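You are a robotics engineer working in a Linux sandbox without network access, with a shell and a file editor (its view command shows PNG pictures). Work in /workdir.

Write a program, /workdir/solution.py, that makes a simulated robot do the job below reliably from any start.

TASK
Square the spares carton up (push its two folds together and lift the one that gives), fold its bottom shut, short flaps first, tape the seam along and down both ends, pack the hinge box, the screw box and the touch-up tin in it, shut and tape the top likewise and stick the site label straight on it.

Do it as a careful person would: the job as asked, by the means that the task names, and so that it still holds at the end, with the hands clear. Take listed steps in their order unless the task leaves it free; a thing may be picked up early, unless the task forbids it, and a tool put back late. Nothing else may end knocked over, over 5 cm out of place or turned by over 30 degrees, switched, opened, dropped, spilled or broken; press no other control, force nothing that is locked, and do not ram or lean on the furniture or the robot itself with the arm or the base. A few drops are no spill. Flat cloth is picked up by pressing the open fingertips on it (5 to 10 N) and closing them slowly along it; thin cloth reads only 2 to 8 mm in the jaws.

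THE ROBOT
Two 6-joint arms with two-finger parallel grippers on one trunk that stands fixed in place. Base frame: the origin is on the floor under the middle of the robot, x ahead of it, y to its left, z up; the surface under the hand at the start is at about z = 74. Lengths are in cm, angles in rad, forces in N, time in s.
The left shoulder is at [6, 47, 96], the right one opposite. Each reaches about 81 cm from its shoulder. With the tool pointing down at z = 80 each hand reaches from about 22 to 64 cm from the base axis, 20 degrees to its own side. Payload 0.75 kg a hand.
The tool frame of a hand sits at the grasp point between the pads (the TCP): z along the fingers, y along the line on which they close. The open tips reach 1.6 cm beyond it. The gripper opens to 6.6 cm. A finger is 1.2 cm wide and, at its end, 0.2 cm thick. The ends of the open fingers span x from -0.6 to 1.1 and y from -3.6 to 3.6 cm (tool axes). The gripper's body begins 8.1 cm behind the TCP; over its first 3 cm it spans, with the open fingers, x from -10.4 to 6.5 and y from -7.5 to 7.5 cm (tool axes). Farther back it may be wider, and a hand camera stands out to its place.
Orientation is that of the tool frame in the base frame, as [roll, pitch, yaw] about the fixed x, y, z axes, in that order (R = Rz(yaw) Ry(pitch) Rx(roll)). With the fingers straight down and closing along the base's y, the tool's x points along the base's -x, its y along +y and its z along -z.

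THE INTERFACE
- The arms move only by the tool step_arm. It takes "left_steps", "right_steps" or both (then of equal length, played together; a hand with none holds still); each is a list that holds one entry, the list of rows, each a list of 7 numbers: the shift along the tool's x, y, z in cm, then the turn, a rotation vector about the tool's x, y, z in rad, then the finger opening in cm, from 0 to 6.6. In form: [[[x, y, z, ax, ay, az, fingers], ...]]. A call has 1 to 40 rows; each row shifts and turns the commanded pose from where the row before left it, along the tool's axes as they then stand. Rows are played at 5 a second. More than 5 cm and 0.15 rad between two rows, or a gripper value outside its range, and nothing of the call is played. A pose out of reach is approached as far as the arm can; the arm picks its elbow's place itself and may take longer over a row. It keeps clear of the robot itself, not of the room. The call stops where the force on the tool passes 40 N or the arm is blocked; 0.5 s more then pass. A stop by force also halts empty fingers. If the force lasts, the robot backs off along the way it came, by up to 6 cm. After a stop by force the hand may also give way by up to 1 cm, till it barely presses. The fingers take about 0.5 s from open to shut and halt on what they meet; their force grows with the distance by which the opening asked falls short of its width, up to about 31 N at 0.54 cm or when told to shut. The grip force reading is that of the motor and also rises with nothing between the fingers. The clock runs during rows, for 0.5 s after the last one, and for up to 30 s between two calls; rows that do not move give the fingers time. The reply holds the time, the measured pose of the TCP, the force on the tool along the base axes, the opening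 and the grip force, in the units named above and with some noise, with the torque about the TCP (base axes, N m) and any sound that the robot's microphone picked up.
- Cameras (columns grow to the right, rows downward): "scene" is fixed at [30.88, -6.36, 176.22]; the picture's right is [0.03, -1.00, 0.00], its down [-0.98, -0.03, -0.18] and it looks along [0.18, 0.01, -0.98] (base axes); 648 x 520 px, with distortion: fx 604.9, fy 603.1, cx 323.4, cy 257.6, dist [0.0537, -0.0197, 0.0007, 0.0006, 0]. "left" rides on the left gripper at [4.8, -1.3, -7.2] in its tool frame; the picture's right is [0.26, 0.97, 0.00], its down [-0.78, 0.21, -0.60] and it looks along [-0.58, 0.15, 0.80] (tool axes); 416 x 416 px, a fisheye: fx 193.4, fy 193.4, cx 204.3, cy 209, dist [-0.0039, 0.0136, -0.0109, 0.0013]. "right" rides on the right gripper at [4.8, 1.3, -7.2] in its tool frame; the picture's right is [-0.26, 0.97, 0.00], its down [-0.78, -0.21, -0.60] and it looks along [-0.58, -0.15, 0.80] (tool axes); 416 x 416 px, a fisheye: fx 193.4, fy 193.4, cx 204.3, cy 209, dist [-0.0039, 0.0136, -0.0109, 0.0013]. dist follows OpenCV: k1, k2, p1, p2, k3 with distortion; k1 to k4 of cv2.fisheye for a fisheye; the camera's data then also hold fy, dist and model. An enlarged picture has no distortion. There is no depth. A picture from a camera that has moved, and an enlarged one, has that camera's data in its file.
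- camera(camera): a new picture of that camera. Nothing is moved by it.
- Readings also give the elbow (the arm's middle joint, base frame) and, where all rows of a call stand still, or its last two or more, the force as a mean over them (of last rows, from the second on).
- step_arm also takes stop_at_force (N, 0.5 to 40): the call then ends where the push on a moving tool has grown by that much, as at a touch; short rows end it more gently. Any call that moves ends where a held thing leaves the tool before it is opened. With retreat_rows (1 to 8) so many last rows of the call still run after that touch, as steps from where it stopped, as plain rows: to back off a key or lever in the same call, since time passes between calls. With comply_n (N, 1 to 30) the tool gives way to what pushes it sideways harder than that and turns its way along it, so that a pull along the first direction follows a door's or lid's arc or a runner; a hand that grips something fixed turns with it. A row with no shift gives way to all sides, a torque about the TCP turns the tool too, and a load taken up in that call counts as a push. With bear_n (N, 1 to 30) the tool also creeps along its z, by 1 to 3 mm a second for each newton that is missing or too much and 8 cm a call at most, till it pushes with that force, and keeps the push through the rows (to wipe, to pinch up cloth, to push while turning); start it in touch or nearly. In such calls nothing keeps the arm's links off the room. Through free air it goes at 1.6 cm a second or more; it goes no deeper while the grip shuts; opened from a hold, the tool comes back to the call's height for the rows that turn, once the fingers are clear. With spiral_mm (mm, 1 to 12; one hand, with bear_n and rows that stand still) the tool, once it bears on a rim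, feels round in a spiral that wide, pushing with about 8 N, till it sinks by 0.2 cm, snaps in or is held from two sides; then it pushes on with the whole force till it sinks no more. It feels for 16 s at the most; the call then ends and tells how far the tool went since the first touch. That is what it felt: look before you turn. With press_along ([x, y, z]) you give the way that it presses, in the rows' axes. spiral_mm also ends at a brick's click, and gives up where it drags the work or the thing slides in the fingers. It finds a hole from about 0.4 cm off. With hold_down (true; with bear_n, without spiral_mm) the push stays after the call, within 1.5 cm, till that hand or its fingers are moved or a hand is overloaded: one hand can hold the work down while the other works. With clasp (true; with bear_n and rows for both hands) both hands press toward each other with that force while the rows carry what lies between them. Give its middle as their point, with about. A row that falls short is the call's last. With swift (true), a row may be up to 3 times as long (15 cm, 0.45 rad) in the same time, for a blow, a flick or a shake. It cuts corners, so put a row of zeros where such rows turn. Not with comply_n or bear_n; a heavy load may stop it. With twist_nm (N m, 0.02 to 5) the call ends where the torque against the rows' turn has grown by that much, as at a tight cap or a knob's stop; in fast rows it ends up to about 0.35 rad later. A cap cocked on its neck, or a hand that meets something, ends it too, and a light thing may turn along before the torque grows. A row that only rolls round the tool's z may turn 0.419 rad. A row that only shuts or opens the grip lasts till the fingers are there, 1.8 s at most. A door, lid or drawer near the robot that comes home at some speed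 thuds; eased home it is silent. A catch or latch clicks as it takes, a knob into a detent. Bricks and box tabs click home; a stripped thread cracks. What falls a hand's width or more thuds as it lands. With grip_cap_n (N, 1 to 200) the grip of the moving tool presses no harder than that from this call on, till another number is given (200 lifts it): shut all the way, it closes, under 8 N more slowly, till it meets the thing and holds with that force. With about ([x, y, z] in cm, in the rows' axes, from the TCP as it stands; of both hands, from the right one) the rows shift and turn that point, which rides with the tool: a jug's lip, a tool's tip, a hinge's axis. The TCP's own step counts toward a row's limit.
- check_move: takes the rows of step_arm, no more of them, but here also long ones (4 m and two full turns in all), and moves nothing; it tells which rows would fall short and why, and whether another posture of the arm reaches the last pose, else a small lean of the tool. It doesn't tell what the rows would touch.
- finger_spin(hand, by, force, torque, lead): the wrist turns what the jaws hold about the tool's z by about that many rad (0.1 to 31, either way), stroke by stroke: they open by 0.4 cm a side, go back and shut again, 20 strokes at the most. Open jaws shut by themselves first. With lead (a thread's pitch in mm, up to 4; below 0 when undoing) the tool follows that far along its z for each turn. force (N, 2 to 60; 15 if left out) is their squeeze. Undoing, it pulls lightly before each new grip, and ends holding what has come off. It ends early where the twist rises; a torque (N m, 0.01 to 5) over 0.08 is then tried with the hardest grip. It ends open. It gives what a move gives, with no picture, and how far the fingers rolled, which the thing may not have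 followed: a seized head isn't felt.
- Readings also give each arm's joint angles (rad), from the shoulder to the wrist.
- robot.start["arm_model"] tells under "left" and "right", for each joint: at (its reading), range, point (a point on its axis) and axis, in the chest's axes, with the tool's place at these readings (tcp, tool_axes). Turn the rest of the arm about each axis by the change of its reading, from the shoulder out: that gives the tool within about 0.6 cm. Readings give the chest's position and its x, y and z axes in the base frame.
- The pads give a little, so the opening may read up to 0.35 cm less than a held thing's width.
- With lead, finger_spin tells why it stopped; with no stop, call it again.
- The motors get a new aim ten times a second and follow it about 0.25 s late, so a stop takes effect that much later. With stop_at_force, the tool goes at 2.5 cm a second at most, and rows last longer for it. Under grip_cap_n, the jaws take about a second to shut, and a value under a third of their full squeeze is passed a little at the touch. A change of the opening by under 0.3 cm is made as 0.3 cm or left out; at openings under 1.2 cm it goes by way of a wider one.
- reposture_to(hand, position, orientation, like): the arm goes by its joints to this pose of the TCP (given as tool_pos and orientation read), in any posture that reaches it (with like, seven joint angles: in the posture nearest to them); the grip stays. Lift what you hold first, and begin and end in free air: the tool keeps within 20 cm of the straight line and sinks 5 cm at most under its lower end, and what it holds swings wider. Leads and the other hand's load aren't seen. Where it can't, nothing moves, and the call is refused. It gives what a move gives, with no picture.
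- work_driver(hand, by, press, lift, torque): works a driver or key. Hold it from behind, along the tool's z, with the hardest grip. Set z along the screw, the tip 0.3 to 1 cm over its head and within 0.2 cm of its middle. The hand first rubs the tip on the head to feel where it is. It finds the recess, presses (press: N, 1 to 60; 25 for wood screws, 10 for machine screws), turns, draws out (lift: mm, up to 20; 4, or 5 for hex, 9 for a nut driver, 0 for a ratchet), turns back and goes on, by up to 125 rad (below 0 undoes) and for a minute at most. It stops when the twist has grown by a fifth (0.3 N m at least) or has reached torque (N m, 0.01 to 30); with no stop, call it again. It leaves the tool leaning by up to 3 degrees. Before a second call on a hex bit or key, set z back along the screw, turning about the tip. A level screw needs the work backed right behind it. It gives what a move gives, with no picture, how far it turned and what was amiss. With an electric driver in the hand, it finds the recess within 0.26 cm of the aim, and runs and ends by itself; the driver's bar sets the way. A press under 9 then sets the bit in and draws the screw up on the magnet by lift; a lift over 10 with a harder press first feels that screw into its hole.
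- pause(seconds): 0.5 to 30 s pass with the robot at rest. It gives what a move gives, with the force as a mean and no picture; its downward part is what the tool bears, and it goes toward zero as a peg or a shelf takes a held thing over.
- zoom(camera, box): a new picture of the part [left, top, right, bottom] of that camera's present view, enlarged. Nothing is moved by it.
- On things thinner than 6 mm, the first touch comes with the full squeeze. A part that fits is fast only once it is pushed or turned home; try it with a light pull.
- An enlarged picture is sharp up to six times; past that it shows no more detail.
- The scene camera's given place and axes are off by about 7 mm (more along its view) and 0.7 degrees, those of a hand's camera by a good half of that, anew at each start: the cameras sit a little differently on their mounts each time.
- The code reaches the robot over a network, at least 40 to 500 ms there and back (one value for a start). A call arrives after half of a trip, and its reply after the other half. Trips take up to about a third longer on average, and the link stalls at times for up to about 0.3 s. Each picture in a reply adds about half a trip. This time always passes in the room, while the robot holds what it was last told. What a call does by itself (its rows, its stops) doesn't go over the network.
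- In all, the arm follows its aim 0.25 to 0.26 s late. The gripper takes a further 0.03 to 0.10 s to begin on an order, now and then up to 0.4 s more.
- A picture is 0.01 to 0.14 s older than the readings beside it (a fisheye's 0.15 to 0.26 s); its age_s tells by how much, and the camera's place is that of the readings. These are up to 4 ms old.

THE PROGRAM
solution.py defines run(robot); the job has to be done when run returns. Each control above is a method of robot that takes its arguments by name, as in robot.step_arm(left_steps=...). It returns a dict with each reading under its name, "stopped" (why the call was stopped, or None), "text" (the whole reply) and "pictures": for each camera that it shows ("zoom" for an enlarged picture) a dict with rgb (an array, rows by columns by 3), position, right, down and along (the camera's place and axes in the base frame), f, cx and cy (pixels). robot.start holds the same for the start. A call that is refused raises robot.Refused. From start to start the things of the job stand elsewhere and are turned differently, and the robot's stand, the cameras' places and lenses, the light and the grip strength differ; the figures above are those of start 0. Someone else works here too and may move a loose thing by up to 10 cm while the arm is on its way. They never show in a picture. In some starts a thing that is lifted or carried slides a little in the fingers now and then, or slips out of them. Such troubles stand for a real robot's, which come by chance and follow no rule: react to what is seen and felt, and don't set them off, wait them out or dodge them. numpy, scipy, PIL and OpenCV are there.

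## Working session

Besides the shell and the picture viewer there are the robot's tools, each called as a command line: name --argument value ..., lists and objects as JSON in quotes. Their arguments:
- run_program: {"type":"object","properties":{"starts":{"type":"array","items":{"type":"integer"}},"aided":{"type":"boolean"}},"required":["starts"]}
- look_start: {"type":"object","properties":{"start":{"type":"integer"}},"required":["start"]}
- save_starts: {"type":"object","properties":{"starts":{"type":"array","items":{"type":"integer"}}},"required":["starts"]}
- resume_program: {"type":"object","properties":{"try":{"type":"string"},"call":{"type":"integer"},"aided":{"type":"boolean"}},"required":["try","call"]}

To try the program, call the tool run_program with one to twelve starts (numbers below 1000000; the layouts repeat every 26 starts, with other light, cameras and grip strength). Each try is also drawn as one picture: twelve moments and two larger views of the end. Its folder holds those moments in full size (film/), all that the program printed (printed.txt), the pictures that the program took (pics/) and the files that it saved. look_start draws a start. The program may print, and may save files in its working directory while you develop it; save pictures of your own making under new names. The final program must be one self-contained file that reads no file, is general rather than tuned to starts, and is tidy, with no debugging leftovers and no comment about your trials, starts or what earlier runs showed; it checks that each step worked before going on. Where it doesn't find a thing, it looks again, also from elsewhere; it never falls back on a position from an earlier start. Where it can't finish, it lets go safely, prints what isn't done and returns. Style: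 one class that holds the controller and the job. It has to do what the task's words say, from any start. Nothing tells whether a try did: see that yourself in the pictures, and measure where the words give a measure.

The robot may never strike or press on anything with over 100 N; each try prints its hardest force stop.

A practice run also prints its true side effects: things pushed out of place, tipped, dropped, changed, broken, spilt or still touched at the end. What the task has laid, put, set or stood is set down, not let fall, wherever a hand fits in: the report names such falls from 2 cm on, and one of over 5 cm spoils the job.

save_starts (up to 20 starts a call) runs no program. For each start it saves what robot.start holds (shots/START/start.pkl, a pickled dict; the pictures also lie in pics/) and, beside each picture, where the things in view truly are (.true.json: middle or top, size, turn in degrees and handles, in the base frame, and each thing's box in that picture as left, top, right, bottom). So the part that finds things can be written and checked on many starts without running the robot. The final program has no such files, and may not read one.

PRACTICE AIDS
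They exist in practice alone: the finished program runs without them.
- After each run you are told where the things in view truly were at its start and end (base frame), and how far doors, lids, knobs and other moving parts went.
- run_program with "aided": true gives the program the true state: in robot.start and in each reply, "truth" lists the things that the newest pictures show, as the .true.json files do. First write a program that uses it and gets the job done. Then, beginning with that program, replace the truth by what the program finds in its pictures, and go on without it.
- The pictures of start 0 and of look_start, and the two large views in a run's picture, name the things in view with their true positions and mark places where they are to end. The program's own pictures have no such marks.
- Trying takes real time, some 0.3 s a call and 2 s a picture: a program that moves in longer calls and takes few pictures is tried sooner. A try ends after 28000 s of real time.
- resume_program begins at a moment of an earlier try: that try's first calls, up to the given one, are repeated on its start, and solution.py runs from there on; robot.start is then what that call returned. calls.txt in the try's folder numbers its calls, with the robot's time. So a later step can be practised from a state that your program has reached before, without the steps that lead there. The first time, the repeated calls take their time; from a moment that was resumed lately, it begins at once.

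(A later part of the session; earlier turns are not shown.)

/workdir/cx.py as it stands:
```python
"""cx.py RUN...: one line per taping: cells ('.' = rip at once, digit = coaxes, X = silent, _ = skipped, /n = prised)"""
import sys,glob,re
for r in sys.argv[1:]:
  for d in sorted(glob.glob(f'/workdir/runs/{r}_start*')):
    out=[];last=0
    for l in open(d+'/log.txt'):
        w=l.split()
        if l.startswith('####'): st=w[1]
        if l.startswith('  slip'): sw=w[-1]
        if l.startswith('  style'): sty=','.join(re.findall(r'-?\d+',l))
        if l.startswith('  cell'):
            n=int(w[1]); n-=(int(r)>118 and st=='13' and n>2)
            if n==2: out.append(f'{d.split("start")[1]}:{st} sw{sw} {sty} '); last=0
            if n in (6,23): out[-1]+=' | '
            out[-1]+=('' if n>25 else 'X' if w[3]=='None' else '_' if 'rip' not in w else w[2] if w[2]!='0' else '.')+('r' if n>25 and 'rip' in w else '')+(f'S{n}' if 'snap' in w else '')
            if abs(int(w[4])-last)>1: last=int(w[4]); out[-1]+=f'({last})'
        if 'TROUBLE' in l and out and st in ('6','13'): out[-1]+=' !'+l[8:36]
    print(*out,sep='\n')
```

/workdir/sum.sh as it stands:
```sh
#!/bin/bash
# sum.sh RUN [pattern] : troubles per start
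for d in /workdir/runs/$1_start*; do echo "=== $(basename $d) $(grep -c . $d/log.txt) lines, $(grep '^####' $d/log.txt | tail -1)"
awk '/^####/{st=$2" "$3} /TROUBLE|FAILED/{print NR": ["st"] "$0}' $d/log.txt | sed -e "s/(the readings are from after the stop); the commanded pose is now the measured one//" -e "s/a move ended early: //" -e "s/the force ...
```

```bash
cd /workdir; ./sum.sh 126 | cut -c1-220; python3 cx.py 126; for d in runs/126_*; do echo -n "${d#*start}: "; grep "band \(left\|right\) -\?12" $d/log.txt | cut -d' ' -f6- | tr '\n' '|'; echo; done
```

```text
=== 126_start19915 608 lines, #### 16 put_gun_back t=1160 cpu=44 mem=219
=== 126_start23604 605 lines, #### 16 put_gun_back t=1226 cpu=47 mem=219
=== 126_start27048 582 lines, #### 16 put_gun_back t=1291 cpu=45 mem=220
=== 126_start27717 696 lines, #### 16 put_gun_back t=1440 cpu=44 mem=215
259: [6 shut]  the tape does not take [tape, 2062]
=== 126_start30288 490 lines, #### 7 check_tape t=738 cpu=31 mem=219
172: [6 shut]  stopped in row 3 right hand: the force on the tool changed by as much as was asked; the commanded pose now lies on the rows line, as far along as the tool got [tape, 2056, tak
314: [6 shut]  the tape does not take [tape, 2062]
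345: [6 shut]  stopped in row 3 right hand: the force on the tool changed by as much as was asked; the commanded pose now lies on the rows line, as far along as the tool got [tape, 2056, tak
452: [7 check_tape]  stopped in row 39 right hand: the held thing left the tool; the commanded pose is now the measured one [check_tape, 2080, lay_gun_aside, 2075, lay_gun_down, 2020, travel
460: [7 check_tape]   find gun FAILED share [0.   0.16] [ 60.5 -47.8  -7.6] true [ 62.2 -66.3  54. ]
464: [7 check_tape]  the work is out of reach [check_tape, 2081, taped, 2097]
472: [7 check_tape]   find gun FAILED share [0.   0.17] [ 60.5 -47.8  -7.6] true [ 62.2 -66.3  54. ]
476: [7 check_tape]  the work is out of reach [check_tape, 2081, taped, 2097]
=== 126_start3594 619 lines, #### 16 put_gun_back t=1157 cpu=43 mem=215
=== 126_start38690 609 lines, #### 16 put_gun_back t=1142 cpu=47 mem=218
538: [14 check_tape]  the gun has slipped [check_tape, 2080, lay_gun_aside, 2074, check_grip, 2457, check_grip, 2009]
=== 126_start43989 682 lines, #### 16 put_gun_back t=1285 cpu=58 mem=219
75: [2 make_room]  stopped in row 5 left hand: the held thing left the tool; the commanded pose is now the measured one [make_room, 1749, pick, 1789]
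=== 126_start50109 604 lines, #### 16 put_gun_back t=1174 cpu=47 mem=218
56: [2 make_room]   find screw box FAILED share [0.22 0.2 ] [29.8  6.6 58.4] true [35.8  8.3 60. ]
=== 126_start56971 642 lines, #### 16 put_gun_back t=1194 cpu=52 mem=219
476: [13 shut]  stopped in row 18 right hand:  40 N  [tape, 2057, travel, 1307, travel, 1309]
=== 126_start69637 559 lines, #### 13 shut t=974 cpu=39 mem=218
466: [13 shut]  the gun has slipped [tape, 2057, tape_script, 2462, tape_script, 2025, check_grip, 2457, check_grip, 2009]
496: [13 shut]  stopped in row 10 right hand: the held thing left the tool; the commanded pose is now the measured one [tape, 2057, travel, 1307, travel, 1309]
502: [13 shut]   find gun FAILED share [0.   0.36] [ 42.  -43.9   9.4] true [  49.   -44.4 -136. ]
512: [13 shut]   find gun FAILED share [0.   0.24] [ 42.  -43.9   9.4] true [  49.   -44.4 -136. ]
514: [13 shut]   find gun FAILED share [0.   0.36] [ 42.  -43.9   9.4] true [  49.   -44.4 -136. ]
516: [13 shut]   find gun FAILED share [0.   0.36] [ 42.  -43.9   9.4] true [  49.   -44.4 -136. ]
517: [13 shut]  the gun is not to be seen [tape, 2056, take_gun, 1990, approach, 1637, locate, 1612]
532: [13 shut]   find gun FAILED share [0.   0.28] [ 42.  -43.9   9.4] true [  49.   -44.4 -136. ]
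=== 126_start74051 591 lines, #### 16 put_gun_back t=1156 cpu=47 mem=219
19915:6 sw2.5 0,0,0,165,0 ... | .........1... | ...S27(5)
19915:13 sw2.5 0,12,0,160,0 ... | ............ | ..(5).(9)S26(12)
23604:6 sw3.1 0,0,0,165,0 ... | .........1.3 | ...S26
23604:13 sw1.8 0,12,0,165,0 ... | ............ | ..1(2)S26
27048:6 sw5.0 0,0,0,165,0 ... | .........1.. | ...S27
27048:13 sw1.9 0,12,0,150,0 ... | ............ | ...S26
27717:6 sw19.8 0,0,-12,165,8 ... | ......111XX !the tape does not take [('ta
27717:6 sw6.3 0,0,0,165,0 ... | .........1.. | ...S27(2)
27717:13 sw7.9 0,12,0,160,4 ... | ............ | ..(4).(8)S26(10)
30288:6 sw8.7 0,0,0,165,0 ... | .112131..... | 5XX(2) !the tape does not take [('ta !a move ended early: stopped 
30288:6 sw5.5 0,0,0,165,8 ... | ...1........ | ..1S27
3594:6 sw1.6 0,0,0,165,0 ... | ......11..11 | ..1S27
3594:13 sw2.1 0,12,0,165,0 ... | ............ | .1(5).S26
38690:6 sw2.1 0,0,0,165,0 ... | ...........1. | ...S27(7)
38690:13 sw6.5 0,12,0,165,0 .3(5). | .(0)........... | .(5)_(12).(18)rS26(22)
43989:6 sw1.8 0,0,0,165,0 ... | .....126.... | ..1S27
43989:13 sw1.7 0,12,0,165,0 ... | ............ | ..1(4)rS26
50109:6 sw2.2 0,0,0,165,0 ... | .....3...... | ...S27
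50109:13 sw1.7 0,12,0,160,0 ... | ............ | ..1S25(2)S26
56971:6 sw1.8 0,0,0,155,0 ... | ............ | ..1S27 !a move ended early: stopped 
56971:13 sw1.9 0,12,0,165,0 ... | ............ | ..1S25(3)S26
69637:6 sw12.2 0,0,-4,165,0 ... | .....3....1.. | ...S27(4) !the gun has slipped [('tape' !a move ended early: stopped  !the gun is not to be seen [( !the gun is not to be seen [( !the gun is not to be seen [(
74051:6 sw3.0 0,0,0,165,0 ... | ...........1 | ...S27
74051:13 sw3.6 0,12,0,150,0 ... | ............ | ...S26
19915: 110 107 112 w 2.7|85 72 78 w 3.5|111 109 106 w 2.5|78 76 68 w 4.0|
23604: 112 111 109 w 2.5|82 71 72 w 3.1|95 96 91 w 2.3|82 69 67 w 3.6|
27048: 113 110 108 w 2.8|77 70 69 w 3.3|102 106 94 w 2.6|76 67 61 w 3.6|
27717: 111 107 119 w 2.7|82 75 67 w 4.0|106 103 101 w 2.8|78 67 64 w 4.1|
30288: 
3594: 114 118 109 w 3.2|83 83 36 w 4.1|116 103 101 w 3.0|77 66 64 w 3.8|
38690: 112 107 103 w 2.7|88 79 75 w 3.7|101 99 102 w 2.6|90 81 74 w 4.7|
43989: 111 108 106 w 2.2|89 81 83 w 4.3|103 103 97 w 2.2|92 85 79 w 4.7|
50109: 102 102 105 w 3.1|85 74 73 w 3.2|102 99 94 w 2.4|83 76 68 w 3.8|
56971: 112 102 96 w 2.9|84 82 81 w 3.1|106 105 109 w 3.0|95 91 86 w 5.2|
69637: 114 110 112 w 2.5|82 75 77 w 3.5|
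74051: 112 108 104 w 3.2|74 74 69 w 3.3|106 100 98 w 3.6|91 78 78 w 4.0|
```

```bash
cd /workdir; ls; ls src; wc -l src/*.py; cp -r src src_126
```

```text
bl.py
c.sh
cl.py
cx.py
dev
dm.py
ec.py
ends.py
final_122.py
gen.py
last.sh
layouts.pkl
layouts2.pkl
lv.py
mont.py
pics
pk.py
pm.py
runs
shots
sn.py
solution.py
src
src_097
src_099
src_104
src_110
src_115
src_121
start0
sum.sh
sv.py
tl.sh
tp.py
tr.py
tt.sh
wd.py
10_geom.py
20_shapes.py
25_scripts.py
30_vision.py
40_motion.py
45_planning.py
50_seeing.py
55_finding.py
60_job.py
90_run.py
dev_overlay.py
dry.py
dryall.sh
ed.py
ev.py
fake.py
gv.py
mk.py
pl.py
st.sh
vz.py
x_collect.py
x_crease.py
x_cut.py
x_flip.py
x_job.py
x_label.py
x_lever.py
x_near.py
x_tape.py
   241 src/10_geom.py
   117 src/20_shapes.py
   533 src/25_scripts.py
   180 src/30_vision.py
   240 src/40_motion.py
    95 src/45_planning.py
   136 src/50_seeing.py
   155 src/55_finding.py
   548 src/60_job.py
     4 src/90_run.py
   234 src/dev_overlay.py
    40 src/dry.py
     7 src/ed.py
    20 src/ev.py
    44 src/fake.py
    17 src/gv.py
     6 src/mk.py
    34 src/pl.py
    42 src/vz.py
    52 src/x_collect.py
    20 src/x_crease.py
    35 src/x_cut.py
    17 src/x_flip.py
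    20 src/x_job.py
    16 src/x_label.py
    49 src/x_lever.py
    41 src/x_near.py
    32 src/x_tape.py
  2975 total
```

```bash
cd /workdir; cat src/60_job.py
```

```text
    # ------------------------------------------------------------ making room

    def plan(self):
        """Chooses where on this bench each part of the work is done."""
        def shutting(state, spot):
            rim, later = placed(spot, RIM[state]), placed(spot + DRIFT[state], RIM[state])
            return [*tucking(rim), *closing(later), *taping(state, spot + DRIFT[state], gun_grip(), NEAR[state]),
                    dict(rests=footprint(spot), passes=hull(placed(spot), 18, 0)), *(labelling(later, label_grip()) if state == 'upright' else ())]

        def starting(state, spot):
            return creasing(state, np.r_[spot[:3], 90]) + carrying(state, spot, at['shut', state])

        def turning(spot):
            return sliding(at['shut', 'inverted'], spot) + flipping(spot, spot) + carrying('upright', spot, spot, SPLAY)[:5]

        def filling(spot):
            return packing('hinge box', spot)[:3] + packing('screw box', spot)[:3]
        at, feeder = self.stations, self.spots['label'][:2]
        for name, script, usual in (
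                (('shut', 'inverted'), lambda spot: shutting('inverted', spot), (38, -11, 148)),
                (('shut', 'upright'), lambda spot: shutting('upright', spot), (40.5, -11.5, 146)),
                ('square', lambda v: squaring(v[:3], v[3]), (44.5, np.clip(self.spots['flat'][1], -14, -6), 0, 1)),
                (('crease', 'inverted'), lambda v: standing_up(np.r_[at['square'][:3], 76], v[3:], v[:3])[4:] + starting('inverted', v),
                 (*np.clip(feeder - (16, 18), (36, -5), (39, -2)), 90, *np.clip(feeder - (21, 22), (33, -12), (38, -2)), 1)),
                ('flip', turning, (40, -10, 175)),
                (('crease', 'upright'), lambda spot: carrying('upright', at['flip'], spot) + filling(spot) + starting('upright', spot), (40, -2, 90))):
            at[name] = self.arrange(script, usual)
            self.reserve(script(at[name]))
        self.planned['packing'] = block(placed(at['crease', 'upright']), [27, 20, 40])

    def reserve(self, script):
        """Adds what a script sweeps near the table to the zone that is kept free of the goods."""
        balls = np.vstack([self.zone, *self.trace(script)[2]])
        self.zone = balls[balls[:, 2] - balls[:, 3] < TABLE + 7]

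    def serves(self, spot, station, script, slack):
        """Whether a script that is planned for a station can be played at this spot with no more than this loss of room."""
        here, there = (self.margins(script(place), FIXED) for place in (spot, station))
        return change(spot, station) < 1 or abs(spot[2] - station[2]) < 8 and np.all(here > np.minimum(there, 1.8) - slack)

    def make_room(self, script=()):
        """Sets aside the goods that lie in the way of the work, this script included, or where the carton would keep the hand from them."""
        def in_the_way(name):
            return gap(self.zone, self.obstacles[name]) < 1.5 or self.best_hold(name, True, ('plate', 'label', 'packing'))[1] < 0.3
        self.reserve(script)
        for _ in range(6):
            crowding = list(filter(in_the_way, GOODS))
            if not crowding:
                return
            name = max(crowding, key=lambda name: min(1, self.best_hold(name, False)[1]))
            self.park(name, self.pick(name, False))
        raise RuntimeError('the goods are still in the way')

    def free_spot(self, name, hold):
        """A free spot, not far off, for the thing in the left hand."""
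        def worth(spot):
            outline = app(placed(spot), ring)
            balls = np.column_stack([outline, np.zeros(len(outline))])
            room = min(outline[:, 0].min() - self.edges[0], self.edges[1] - outline[:, 1].max(), 58 - norm((spot - shoulder('left'))[:2]),
                       gap(self.zone, bulk(name, spot)) - 1.5, gap(balls, self.planned['packing']) - 8,
                       *(gap(balls, self.obstacles[other]) - 2 for other in ('label', 'carton', *GOODS) if other in self.obstacles))
            return min(room, 2.5) - 0.02 * norm((spot - self.spots[name])[:2])
        ring = np.array(list(itertools.product((-0.5, 0, 0.5), (-0.5, 0.5), [0.5]))) * GOODS[name]
        spots = [np.array(spot) for spot in itertools.product(np.arange(self.edges[0] + 4, 62, 2), np.arange(self.edges[1] - 4.5, 12, -2), (0, 90))]
        options = [(spot + [0, 0, turn],) for spot in sorted(spots, key=worth, reverse=True)[:15] for turn in (0, 180)]
        return self.choose(lambda spot: parking(name, spot, hold), options, self.obstacles.keys() - {'table'})[0][0]

    def best_hold(self, name, to_pack, names=None):
        """The hold on one of the goods and the way to lift it that keep clear of all else, and the room that they leave."""
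        spot, length = self.spots[name], GOODS[name][0]
        away = -2.5 * Rz(self.spots['label'][2])[:, 0]
        turns = sorted(range(0, 360, 30) if name == 'tin' else (0, 180), key=lambda turn: abs(wrap(spot[2] + turn + 20)))
        alongs = [0] if name == 'tin' else np.array((0.7, 0.4, 1) if to_pack else (0, 1, -1)) * 0.35 * (length - 5)
        styles = itertools.product((0, 16, -16), (0 * away, away), alongs, [PITCH] if to_pack else [0, 19, 35], turns)
        options = [(goods_hold(name, along, turn, pitch), draw, tilt) for tilt, draw, along, pitch, turn in styles]
        return self.choose(functools.partial(taking, name, spot), options, names or self.obstacles.keys() - {'table', name})

    def pick(self, name, to_pack):
        """Takes one of the goods with the left hand; gives the hand's pose in the thing's frame."""
        def script():
            if not chosen or change(chosen['spot'], self.spots[name]) >= 1.5:
                chosen.update(spot=self.spots[name], style=self.best_hold(name, to_pack)[0])
            return taking(name, self.spots[name], *chosen['style'])
        chosen = {}
        steps = self.approach(name, script, 'left')
        self.play(steps, 1, 4)
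        self.check_width(name)
        hold = chosen['style'][0] @ inv(self.aim('left')) @ self.tool('left')
        del self.obstacles[name]
        self.in_hand, self.load['left'] = (name, hold), goods_load(name, hold)
        self.play(steps[4:])
        return hold

    def check_width(self, name):
        if abs(self.width('left') - GOODS[name][1] - 0.05) > 0.6:
            raise RuntimeError(f'the {name} is not in the jaws')

    def put(self, name, script):
        try:
            self.play(script, 0, 3)
            self.check_width(name)
            if (self.tool('left') - self.aim('left'))[2, 3] > 1.3:
                raise RuntimeError(f'the {name} did not come down to its place')
        except RuntimeError:
            if self.tool('left')[2, 3] < script[0]['left'][2, 3] - 2:
                self.move(left=script[0]['left'], speed=8)
            raise
        self.leave(*self.in_hand)
        self.play(script, 3)

    def leave(self, name, hold):
        """Notes that the thing which the left hand carried now lies under that hand."""
        T, self.in_hand = self.tool('left') @ inv(hold), None
        self.note(name, np.r_[T[:2, 3], math.degrees(math.atan2(T[1, 0], T[0, 0]))])

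    def park(self, name, hold):
        self.put(name, parking(name, self.free_spot(name, hold), hold))
        self.find(name, [self.look('left')], 5)

    # ------------------------------------------------------------ making up the carton

    def bring_flat(self):
        """Brings the flat carton to where both hands can square it."""
        def direct(spot):
            return self.best(functools.partial(dragging, spot, station), DRAGS, FIXED)

        def by_way_of(step):
            via = self.spots['flat'] + step
            return dragging(self.spots['flat'], via, {'right': (0, -9, 1.3)}) + direct(via)

        def script():
            spot, steps = self.spots['flat'], direct(self.spots['flat'])
            if self.margins(steps, ('label', 'gun')).min() > -1.5 or change(spot, station) < 4:
                return steps
            return self.best(by_way_of, [(6 * Rz(heading)[0],) for heading in range(0, 360, 45)], FIXED)[:4]
        station, aside = self.stations['square'][:3], self.stations['square'][3]
        for slack in np.linspace(0.7, 1.6, 7):
            if self.serves(self.locate('flat'), station, lambda spot: squaring(spot, aside), slack):
                return
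            self.make_room(script())
            self.play(self.approach('flat', script))
            self.note('flat', station)
            self.withdraw()
        raise RuntimeError('the flat carton does not follow the hands')

    def lever(self):
        """Pushes the folds together and lifts the right one. Pushed too low, it does not give; too high, the pad slips over it."""
        def span():
            return norm(app(self.tool('left'), [0.6, 0, 1.6]) - app(self.tool('right'), BLADE))
        height = 1.0
        for _ in range(8):
            self.bring_flat()
            self.make_room(squaring(self.spots['flat'], self.stations['square'][3]))
            self.play(self.approach('flat', lambda: squeezing(self.spots['flat'], height)))
            spot, shut = self.spots['flat'], span()
            if shut > 39.5:
                self.play(levering(spot))
                if 37.8 < span() < shut - 0.9:
                    return np.r_[spot, 35]
                self.play(lowering(spot), 0, 1)
            height += 0.11 if span() > 39.5 else -0.14
            self.play(lowering(spot), 1)
            self.withdraw()
        raise RuntimeError('the flat carton does not give')

    def square_up(self):
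        def script():
            steps = propping(self.spots['lying'])
            if self.margins(steps, FIXED).min() < -0.8:
                raise RuntimeError('there is no room for the hands by the half open carton')
            return steps
        if self.state == 'lying' and self.spots['lying'][3] < 12:
            self.note('flat', self.spots['lying'][:3])
        if self.state == 'flat':
            spot = self.lever()
        elif self.spots['lying'][3] > 55:
            return
        else:
            self.play(self.approach('lying', script))
            spot = self.spots['lying']
        aside = self.choose(squaring, [(spot[:3], aside) for aside in range(13)], FIXED)[0][1]
        if self.transform(raising(spot, aside), 'lying', np.r_[beside(spot, aside)[:3], 75])[3] < 55:
            raise RuntimeError('the carton did not stay open')

    def transform(self, script, state, spot):
        """Plays a script that is to leave the carton in another state at this spot, and finds it there."""
        self.spots[state], self.possible = spot, (self.state, state)
        self.play(script)
        self.note(state, spot)
        self.withdraw()
        if self.identify() != state:
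            raise RuntimeError(f'the carton is still {self.state}')
        return self.spots[state]

    def review(self, state, spot):
        """Takes the hands away and finds the carton, which should now be in this state at this spot."""
        self.note(state, spot)
        self.withdraw()
        return self.locate(state)

    def inspect(self, along, across):
        """Finds the shut carton with the right hand's camera aimed at this point of its lid."""
        self.travel('right', self.above('right', app(placed(self.spots[self.state], RIM[self.state]), [along, across, 0])), 6.6)
        return self.locate(self.state)

    def stand_up(self):
        def script():
            return standing_up(self.spots['lying'], turn, station)
        home, station = self.stations['square'][:3], self.stations['crease', 'inverted']
        if self.state == 'lying':
            for slack in (0.5, 0.8, 1.1):
                if abs(self.spots['lying'][1] - home[1]) < 1.5 or self.serves(self.spots['lying'], home, gripping, slack):
                    break
                self.play(self.approach('lying', lambda: shoving(self.spots['lying'], home)))
                self.review('lying', np.r_[home, self.spots['lying'][3]])
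            turn = self.arrange(lambda turn: standing_up(self.spots['lying'], turn, station)[4:], station[3:])
            self.transform(self.approach('lying', script), 'inverted', np.r_[station[:3], 90, 0, 0, 0, 0])

    def carry(self, purpose, splay=0):
        """Brings the open carton to its station for this purpose."""
        def script():
            return self.best(functools.partial(carrying, state, self.spots[state], station, splay), zip((35, 45, 55)))
        state, station = self.state, self.stations[purpose, self.state]
        for tolerance in (1, 1.3, 2):
            if change(self.spots[state], station) < tolerance:
                return
            self.play(self.approach(state, script))
            self.review(state, np.r_[station[:3], self.spots[state][3:]])
        raise RuntimeError('the carton does not stay where it is put')

    def fold_shorts(self):
        state = self.state
        self.carry('crease')
        self.play(self.approach(state, lambda: creasing(state, self.spots[state])))
        spot = self.review(state, np.r_[self.spots[state][:4], [RESTING[state]] * 2, self.spots[state][6:]])
        points = [app(flap(placed(spot, RIM[state]), i, RESTING[state]), [along, 0, 4]) for i in (0, 1) for along in (-3, 0, 3)]
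        self.confirm('lit card', points, 'the short flaps did not stay down')

    def fold_longs(self):
        """Folds the long flaps over the short ones; the left hand goes on holding them."""
        state = self.state
        if self.spots[state][7] < 20:
            self.carry('shut')
            self.play(self.approach(state, lambda: tucking(placed(self.spots[state], RIM[state]))))
            if self.locate(state, np.r_[self.spots[state][:4], 82, 82, 0, 30])[7] < 20:
                raise RuntimeError('the first long flap did not go over the short ones')
        spot = self.spots[state]
        self.note(state, np.r_[spot[:6], 25, 40])
        self.play(self.best(closing, itertools.product([placed(spot, RIM[state])], (45, 37, 30), (15, 0, 25))))
        self.note(state, np.r_[spot[:3], [90] * 5])
        self.find_seam()

    def find_seam(self):
        state = self.state
        rim = placed(self.inspect(-6, 2), RIM[state])
        for side in (-1, 1):
            self.confirm('lit card', app(rim, [(x, side * y, 0) for x in (-2, 0) for y in (1, 2)]), 'the long flaps are not shut')
        plain, across, turn = max(self.seam(view, rim) for view in self.latest if view['camera'] != 'left')
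        if plain > 2:
            self.note(state, self.spots[state] + np.r_[across * rim[:2, 1], turn, [0] * 5])

    def turn_over(self):
        def script(spot):
            return flipping(spot, station)

        def across(spot):
            return self.best(sliding, itertools.product([spot], [station], (0, -12, 12), (32, 42, 22)))

        def along(spot):
            return drawing('inverted', spot, station)
        station = self.stations['flip']
        if self.state == 'inverted':
            for slack, shifting in ((0.8, across), (0.9, along), (1, across), (1.2, along)):
                if self.serves(self.spots['inverted'], station, script, slack):
                    break
                self.play(self.approach('inverted', lambda: shifting(self.spots['inverted'])))
                self.review('inverted', np.r_[station, [90] * 5])
            self.make_room(script(self.spots['inverted']))
            self.transform(self.approach('inverted', lambda: script(self.spots['inverted'])), 'upright', np.r_[station, 90, 0, 0, 0, 0])
        self.carry('crease', SPLAY)

    def pack(self, name):
        if np.any(np.abs(app(inv(placed(self.spots['upright'])), placed(self.spots[name])[:3, 3])) > (11, 7.5, 1)):
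            self.carry('crease')
            hold = self.pick(name, True)
            self.put(name, self.approach('upright', lambda: packing(name, self.spots['upright'], hold[2, 3])))
        del self.obstacles[name]

    # ------------------------------------------------------------ tape and label

    def take_gun(self):
        steps = self.approach('gun', lambda: self.best(fetching, itertools.product([self.spots['gun']], TWISTS, ROLLS), NEAR_GUN), 'right')
        self.play(steps, 1, 4)
        if not 1.6 < self.width('right') < 2.6:
            raise RuntimeError('the gun is not in the jaws')
        del self.obstacles['gun']
        self.stations.setdefault(('gun', self.state), self.spots['gun'])
        self.grip_on_gun = gun_grip()
        self.play(steps, 4)

    def check_grip(self):
        """Sees how the gun now sits in the right hand."""
        views = [self.look('right'), self.look('scene')]
        T = gun_grip(self.prised()) @ inv(self.tool('right'))
        views[0]['arms'], views[1]['arms'] = np.zeros((0, 4)), carried(T, views[1]['arms'][:-len(GUN_BALLS) - 8])
        for view in views:
            view.update(mount=T @ self.eye(view), camera='known')
        spots, shares = max((self.fit(views, {'slip': (0, 0, swing)}, (1.2, 0.7, 0.4, 0.2, 0.15)) for swing in (-12, -3, 6, 16, 28, 40)),
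                            key=lambda result: result[1]['slip'] - 0.006 * abs(result[0]['slip'][2]))
        if shares['slip'] < 0.3 or not 1.6 < self.width('right') < 2.6:
            raise RuntimeError('the gun has slipped')
        self.grip_on_gun = inv(slipped(spots['slip'])) @ gun_grip()
        self.load['right'] = gun_load(self.grip_on_gun)

    def gun_home(self):
        """Where the gun was last found, turned as it lay at first."""
        return np.r_[self.stations['gun', self.state][:2], self.stations['gun', 'inverted'][2]]

    def lay_gun_down(self):
        options = [(self.gun_home() + [0, 0, turn], self.grip_on_gun, roll) for turn in TWISTS for roll in (*ROLLS, 0)]
        option = self.choose(returning, options, NEAR_GUN)[0]
        self.play(returning(*option))
        self.note('gun', option[0])

    def tape_script(self):
        """The script for taping, in the style that suits this bench and the way in which the gun now sits in the hand."""
        self.check_grip()
        if self.grip_on_gun[2, 2] > -cos(20):
            raise RuntimeError('the gun has swung too far in the jaws')
        script = functools.partial(taping, self.state, self.spots[self.state], self.grip_on_gun, near=NEAR[self.state])
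        for name, values in TAPING.items():
            (value,), _ = self.choose(lambda value: script(**{name: value}), zip(values), ('plate', 'label', 'leaflet'))
            script = functools.partial(script, **{name: value})
        return script

    def prised(self):
        """How far the gun is turned between the jaws, to judge by their width."""
        return 48 * max(0, self.width('right') - 2.2)

    def lay_tape(self, script, number, aside):
        """Plays a step of the taping, and again harder and to each side till the tape is heard to take; gives how far aside that was."""
        rips, step = self.heard.count('rip'), script(prised=self.prised(), aside=aside)[number]
        self.play([step])
        if 'rolls' not in step or self.heard.count('rip') > rips:
            return aside
        if step['rolls'][2] < 0 and all('rolls' in script()[number + i] for i in (-1, 1)) and self.prised() > 3:  # the roller has run ahead
            return aside
        for gain, more in ((1.25, 0), (1.25, 1.1), (1.25, -1.1), (1.5, 0), (1.5, 1.6), (1.5, -1.6)):
            steps = script(prised=self.prised(), aside=aside + more)
            self.play(retracing(steps[number - 1], steps[number], gain if self.prised() < 5 else 1.1))
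            if self.heard.count('rip') > rips:
                return aside + more
        return None

    def tape(self):
        """Tapes the carton. One silent stretch may have been laid along with the one before it, but not two."""
        self.move(push={'left': -26 * Z})
        self.take_gun()
        self.play(self.tape_script()(), 0, 1)
        script, aside, silent, self.heard = self.tape_script(), 0, True, []
        for number, step in list(enumerate(script()))[1:]:
            taken = self.lay_tape(script, number, aside)
            if taken is None and silent:
                raise RuntimeError('the tape does not take')
            if 'rolls' in step:
                aside, silent = (aside, True) if taken is None else (taken, False)
        if 'snap' not in self.heard:
            raise RuntimeError('the tape was not cut')

    def shut(self):
        self.fold_longs()
        self.attempt(self.tape, self.find_seam, ['right'])

    def lay_gun_aside(self):
        if self.load['right']['weight']:
            self.check_grip()
            self.lay_gun_down()
        self.withdraw()

    def check_tape(self):
        """Looks the tape over, and lays a second strip if the first has left a stretch bare."""
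        self.lay_gun_aside()
        if not self.taped():
            self.report('a stretch of the tape is missing')
            self.withdraw()
            self.play(steadying(placed(self.spots[self.state], RIM[self.state])))
            self.find_seam()
            self.attempt(self.tape, self.find_seam, ['right'])
            self.lay_gun_aside()
            if not self.taped():
                print('A stretch of the tape still seems to be missing.')
        self.withdraw()

    def taped(self):
        """Whether the tape is seen down both ends and along the seam."""
        rim, across = placed(self.spots[self.state], RIM[self.state]), (-1.2, 1.2, -5, 5)
        seam, end = grid(np.arange(-11, 12), across, 0), grid((-1.2, -3, -4.9), across, 12.2)[..., ::-1]
        for hand in HANDS:
            self.play(self.best(peering, itertools.product([hand], [rim], (15, 30, 45, 55)), self.obstacles))
        self.locate(self.state)
        if any(self.band(view, end * (SIDE[view['camera']], 1, 1)) < 1 for view in self.latest[:-1]):
            return False
        if self.band(self.latest[-1], seam) < 0.3:
            self.inspect(0, 0)
        return any(self.band(view, seam) >= 0.3 for view in self.latest)

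    def band(self, view, points):
        """In what share of these rows of points on the carton a view shows the first two browner than the last two."""
        maps, weights = self.overhead([view], app(placed(self.spots[self.state], RIM[self.state]), points), ['rosy'])
        return np.mean((maps['rosy'] @ (0.5, 0.5, -0.5, -0.5) > 0.022) & (weights[0].min(axis=1) > 0.4))

    def put_gun_back(self):
        """Sets the gun right if it has not come to lie in its place."""
        if change(self.locate('gun'), self.gun_home()) > 4:
            self.take_gun()
            self.check_grip()
            self.lay_gun_down()
        self.withdraw()

    def clear_feeder(self):
        """Chooses how to take the label, and draws the carton aside if it is in the way of that."""
        def sequel(turn, step):
            return drawing('upright', start, start + step) * bool(step.any()) + labelling(placed(start + step, RIM['upright']), label_grip(turn))

        def roomy(turn, step):
            return gap(swept[turn], bulk('upright', start + step)) > min(3, 1 + norm(step))
        peels = {turn: peeling(self.spots['label'], label_grip(turn)) for turn in (-15, -30, -45)}
        rooms = {turn: min(0.8, self.margins(script, ['plate']).min()) for turn, script in peels.items()}
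        swept = {turn: np.vstack(self.trace(peels[turn])[2]) for turn in peels if rooms[turn] == max(rooms.values())}
        steps = np.pad(list(itertools.product(range(-8, 9, 2), range(-26, 1, 2))), ((0, 0), (0, 6)))
        options = sorted(itertools.product(swept, steps), key=lambda option: norm(option[1]) - 0.6 * option[0])
        for _ in range(4):
            start = self.spots['upright']
            (turn, step), _ = self.choose(sequel, (option for option in options if roomy(*option)), FIXED)
            if not step.any():
                return label_grip(turn)
            self.play(self.approach('upright', lambda: drawing('upright', self.spots['upright'], start + step)))
            self.review('upright', start + step)
        raise RuntimeError('the carton is still in front of the feeder')

    def peel_label(self):
        self.load['left'] = NO_LOAD
        self.grip_on_label = self.clear_feeder()
        steps = self.approach('label', lambda: peeling(self.spots['label'], self.grip_on_label))
        self.play(steps, 0, 4)
        if self.width('left') > 0.35:
            raise RuntimeError('the jaws have caught the feeder')
        self.play(steps, 4)

    def lay_label(self):
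        """Hangs the label over the lid, sets it straight and lays it down."""
        def script():
            return labelling(placed(self.spots['upright'], RIM['upright']), self.grip_on_label)
        self.inspect(-4, -5)
        self.play(self.approach('upright', script), 0, 2)
        for _ in range(4):
            error = self.label_error('hanging label', LABEL_START, self.looks('upright'))
            if change(error, (0, 0, 0)) < 0.5:
                break
            self.grip_on_label = inv(placed(0.65 * error, 0)) @ self.grip_on_label
            self.play(script(), 0, 2)
        self.play(script(), 2)

    def stick_label(self):
        if self.grip_on_label is None or self.seek('label', self.spots['label'], [self.look('scene')])[0] > 0.55:
            self.peel_label()
        if self.load['left'] is LABEL_LOAD:
            self.lay_label()
        self.withdraw('left')
        self.play(smoothing(placed(self.spots['upright'], RIM['upright'])))
        self.inspect(-4, -3)
        if change(self.label_error('stuck label', LABEL_START + 1.6 * X, self.latest), (0, 0, 0)) > 2:
            print('The label is on the carton, but not straight.')
        self.withdraw()

    def label_error(self, name, place, views):
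        """How far the label's near edge is off this place on the lid, and how far it is turned against the seam."""
        carton = self.spots['upright']
        frame = placed(carton) @ pose(place)
        spots, shares = max((self.fit(views, {name: np.r_[frame[:2, 3], carton[2] + turn]}, (2, 1.2, 0.7, 0.4, 0.3)) for turn in (180, 165, 195, 150, 210)),
                            key=lambda result: result[1][name])
        if shares[name] < 0.3:
            raise RuntimeError('the label is not over the carton')
        return np.r_[app(inv(frame), [*spots[name][:2], 0])[:2], wrap(spots[name][2] - carton[2] - 180)]

    # ------------------------------------------------------------ the whole job

    def let_go(self, hands):
        """Frees the hands from the work; what they carry is put down first."""
        with contextlib.suppress(RuntimeError):
            self.relax(*hands)
        loaded = [hand for hand in hands if self.load[hand]['weight'] and self.width(hand) > 1.2]
        empty = [hand for hand in hands if hand not in loaded and self.load[hand] is not LABEL_LOAD]
        self.load.update(dict.fromkeys(empty, NO_LOAD))
        dropped = self.in_hand if 'left' in empty else None
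        if dropped:
            self.leave(*dropped)
        self.move(jaws={hand: np.clip(self.width(hand) + 1, 3, 6.6) if hand in empty else self.jaw[hand] for hand in hands}, wait=2)
        for hand in hands:
            with contextlib.suppress(RuntimeError):
                self.move(**{hand: shifted(back(self.aim(hand), 3), 3 * Z)}, speed=8)
            if hand == 'left' and hand in loaded:
                self.park(*self.in_hand)
            elif hand in loaded:
                with contextlib.suppress(RuntimeError):
                    self.check_grip()
                self.lay_gun_down()
            self.withdraw(hand)
        if dropped:
            self.find(dropped[0], [self.look('scene')])
        if self.stations and 'gun' not in self.obstacles:
            self.find('gun', self.looks('gun'), 24)

    def attempt(self, step, check, hands=HANDS, tries=5):
        """Does a step; after a mishap it frees these hands, checks how things stand and starts the step anew."""
        for number in range(tries):
            try:
                if number:
                    self.let_go(hands)
                if number and self.stations:
                    check()
                return step()
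            except RuntimeError as mishap:
                if number == tries - 1:
                    raise
                self.report(mishap)

    def report(self, mishap):
        print(f'Trying again, as {mishap}.')

    def work(self):
        steps = [('look the bench over', self.survey), ('plan the work', self.plan), ('make room', self.make_room),
                 ('square the carton up', self.square_up), ('stand it bottom up', self.stand_up),
                 ('fold the short bottom flaps', self.fold_shorts), ('shut and tape the bottom', self.shut),
                 ('check the bottom tape', self.check_tape), ('turn the carton over', self.turn_over),
                 *((f'pack the {name}', functools.partial(self.pack, name)) for name in GOODS),
                 ('fold the short top flaps', self.fold_shorts), ('shut and tape the top', self.shut), ('check the top tape', self.check_tape),
                 ('stick the label on', self.stick_label), ('put the gun back', self.put_gun_back)]
        for number, (_, step) in enumerate(steps):
            try:
                self.attempt(step, self.identify)
            except Exception as mishap:
                print(f'Stopping, as {mishap}. Not done: {", ".join(what for what, _ in steps[number:])}.')
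                with contextlib.suppress(RuntimeError):
                    self.let_go(HANDS)
                return
        print('The carton is packed, taped and labelled.')
```

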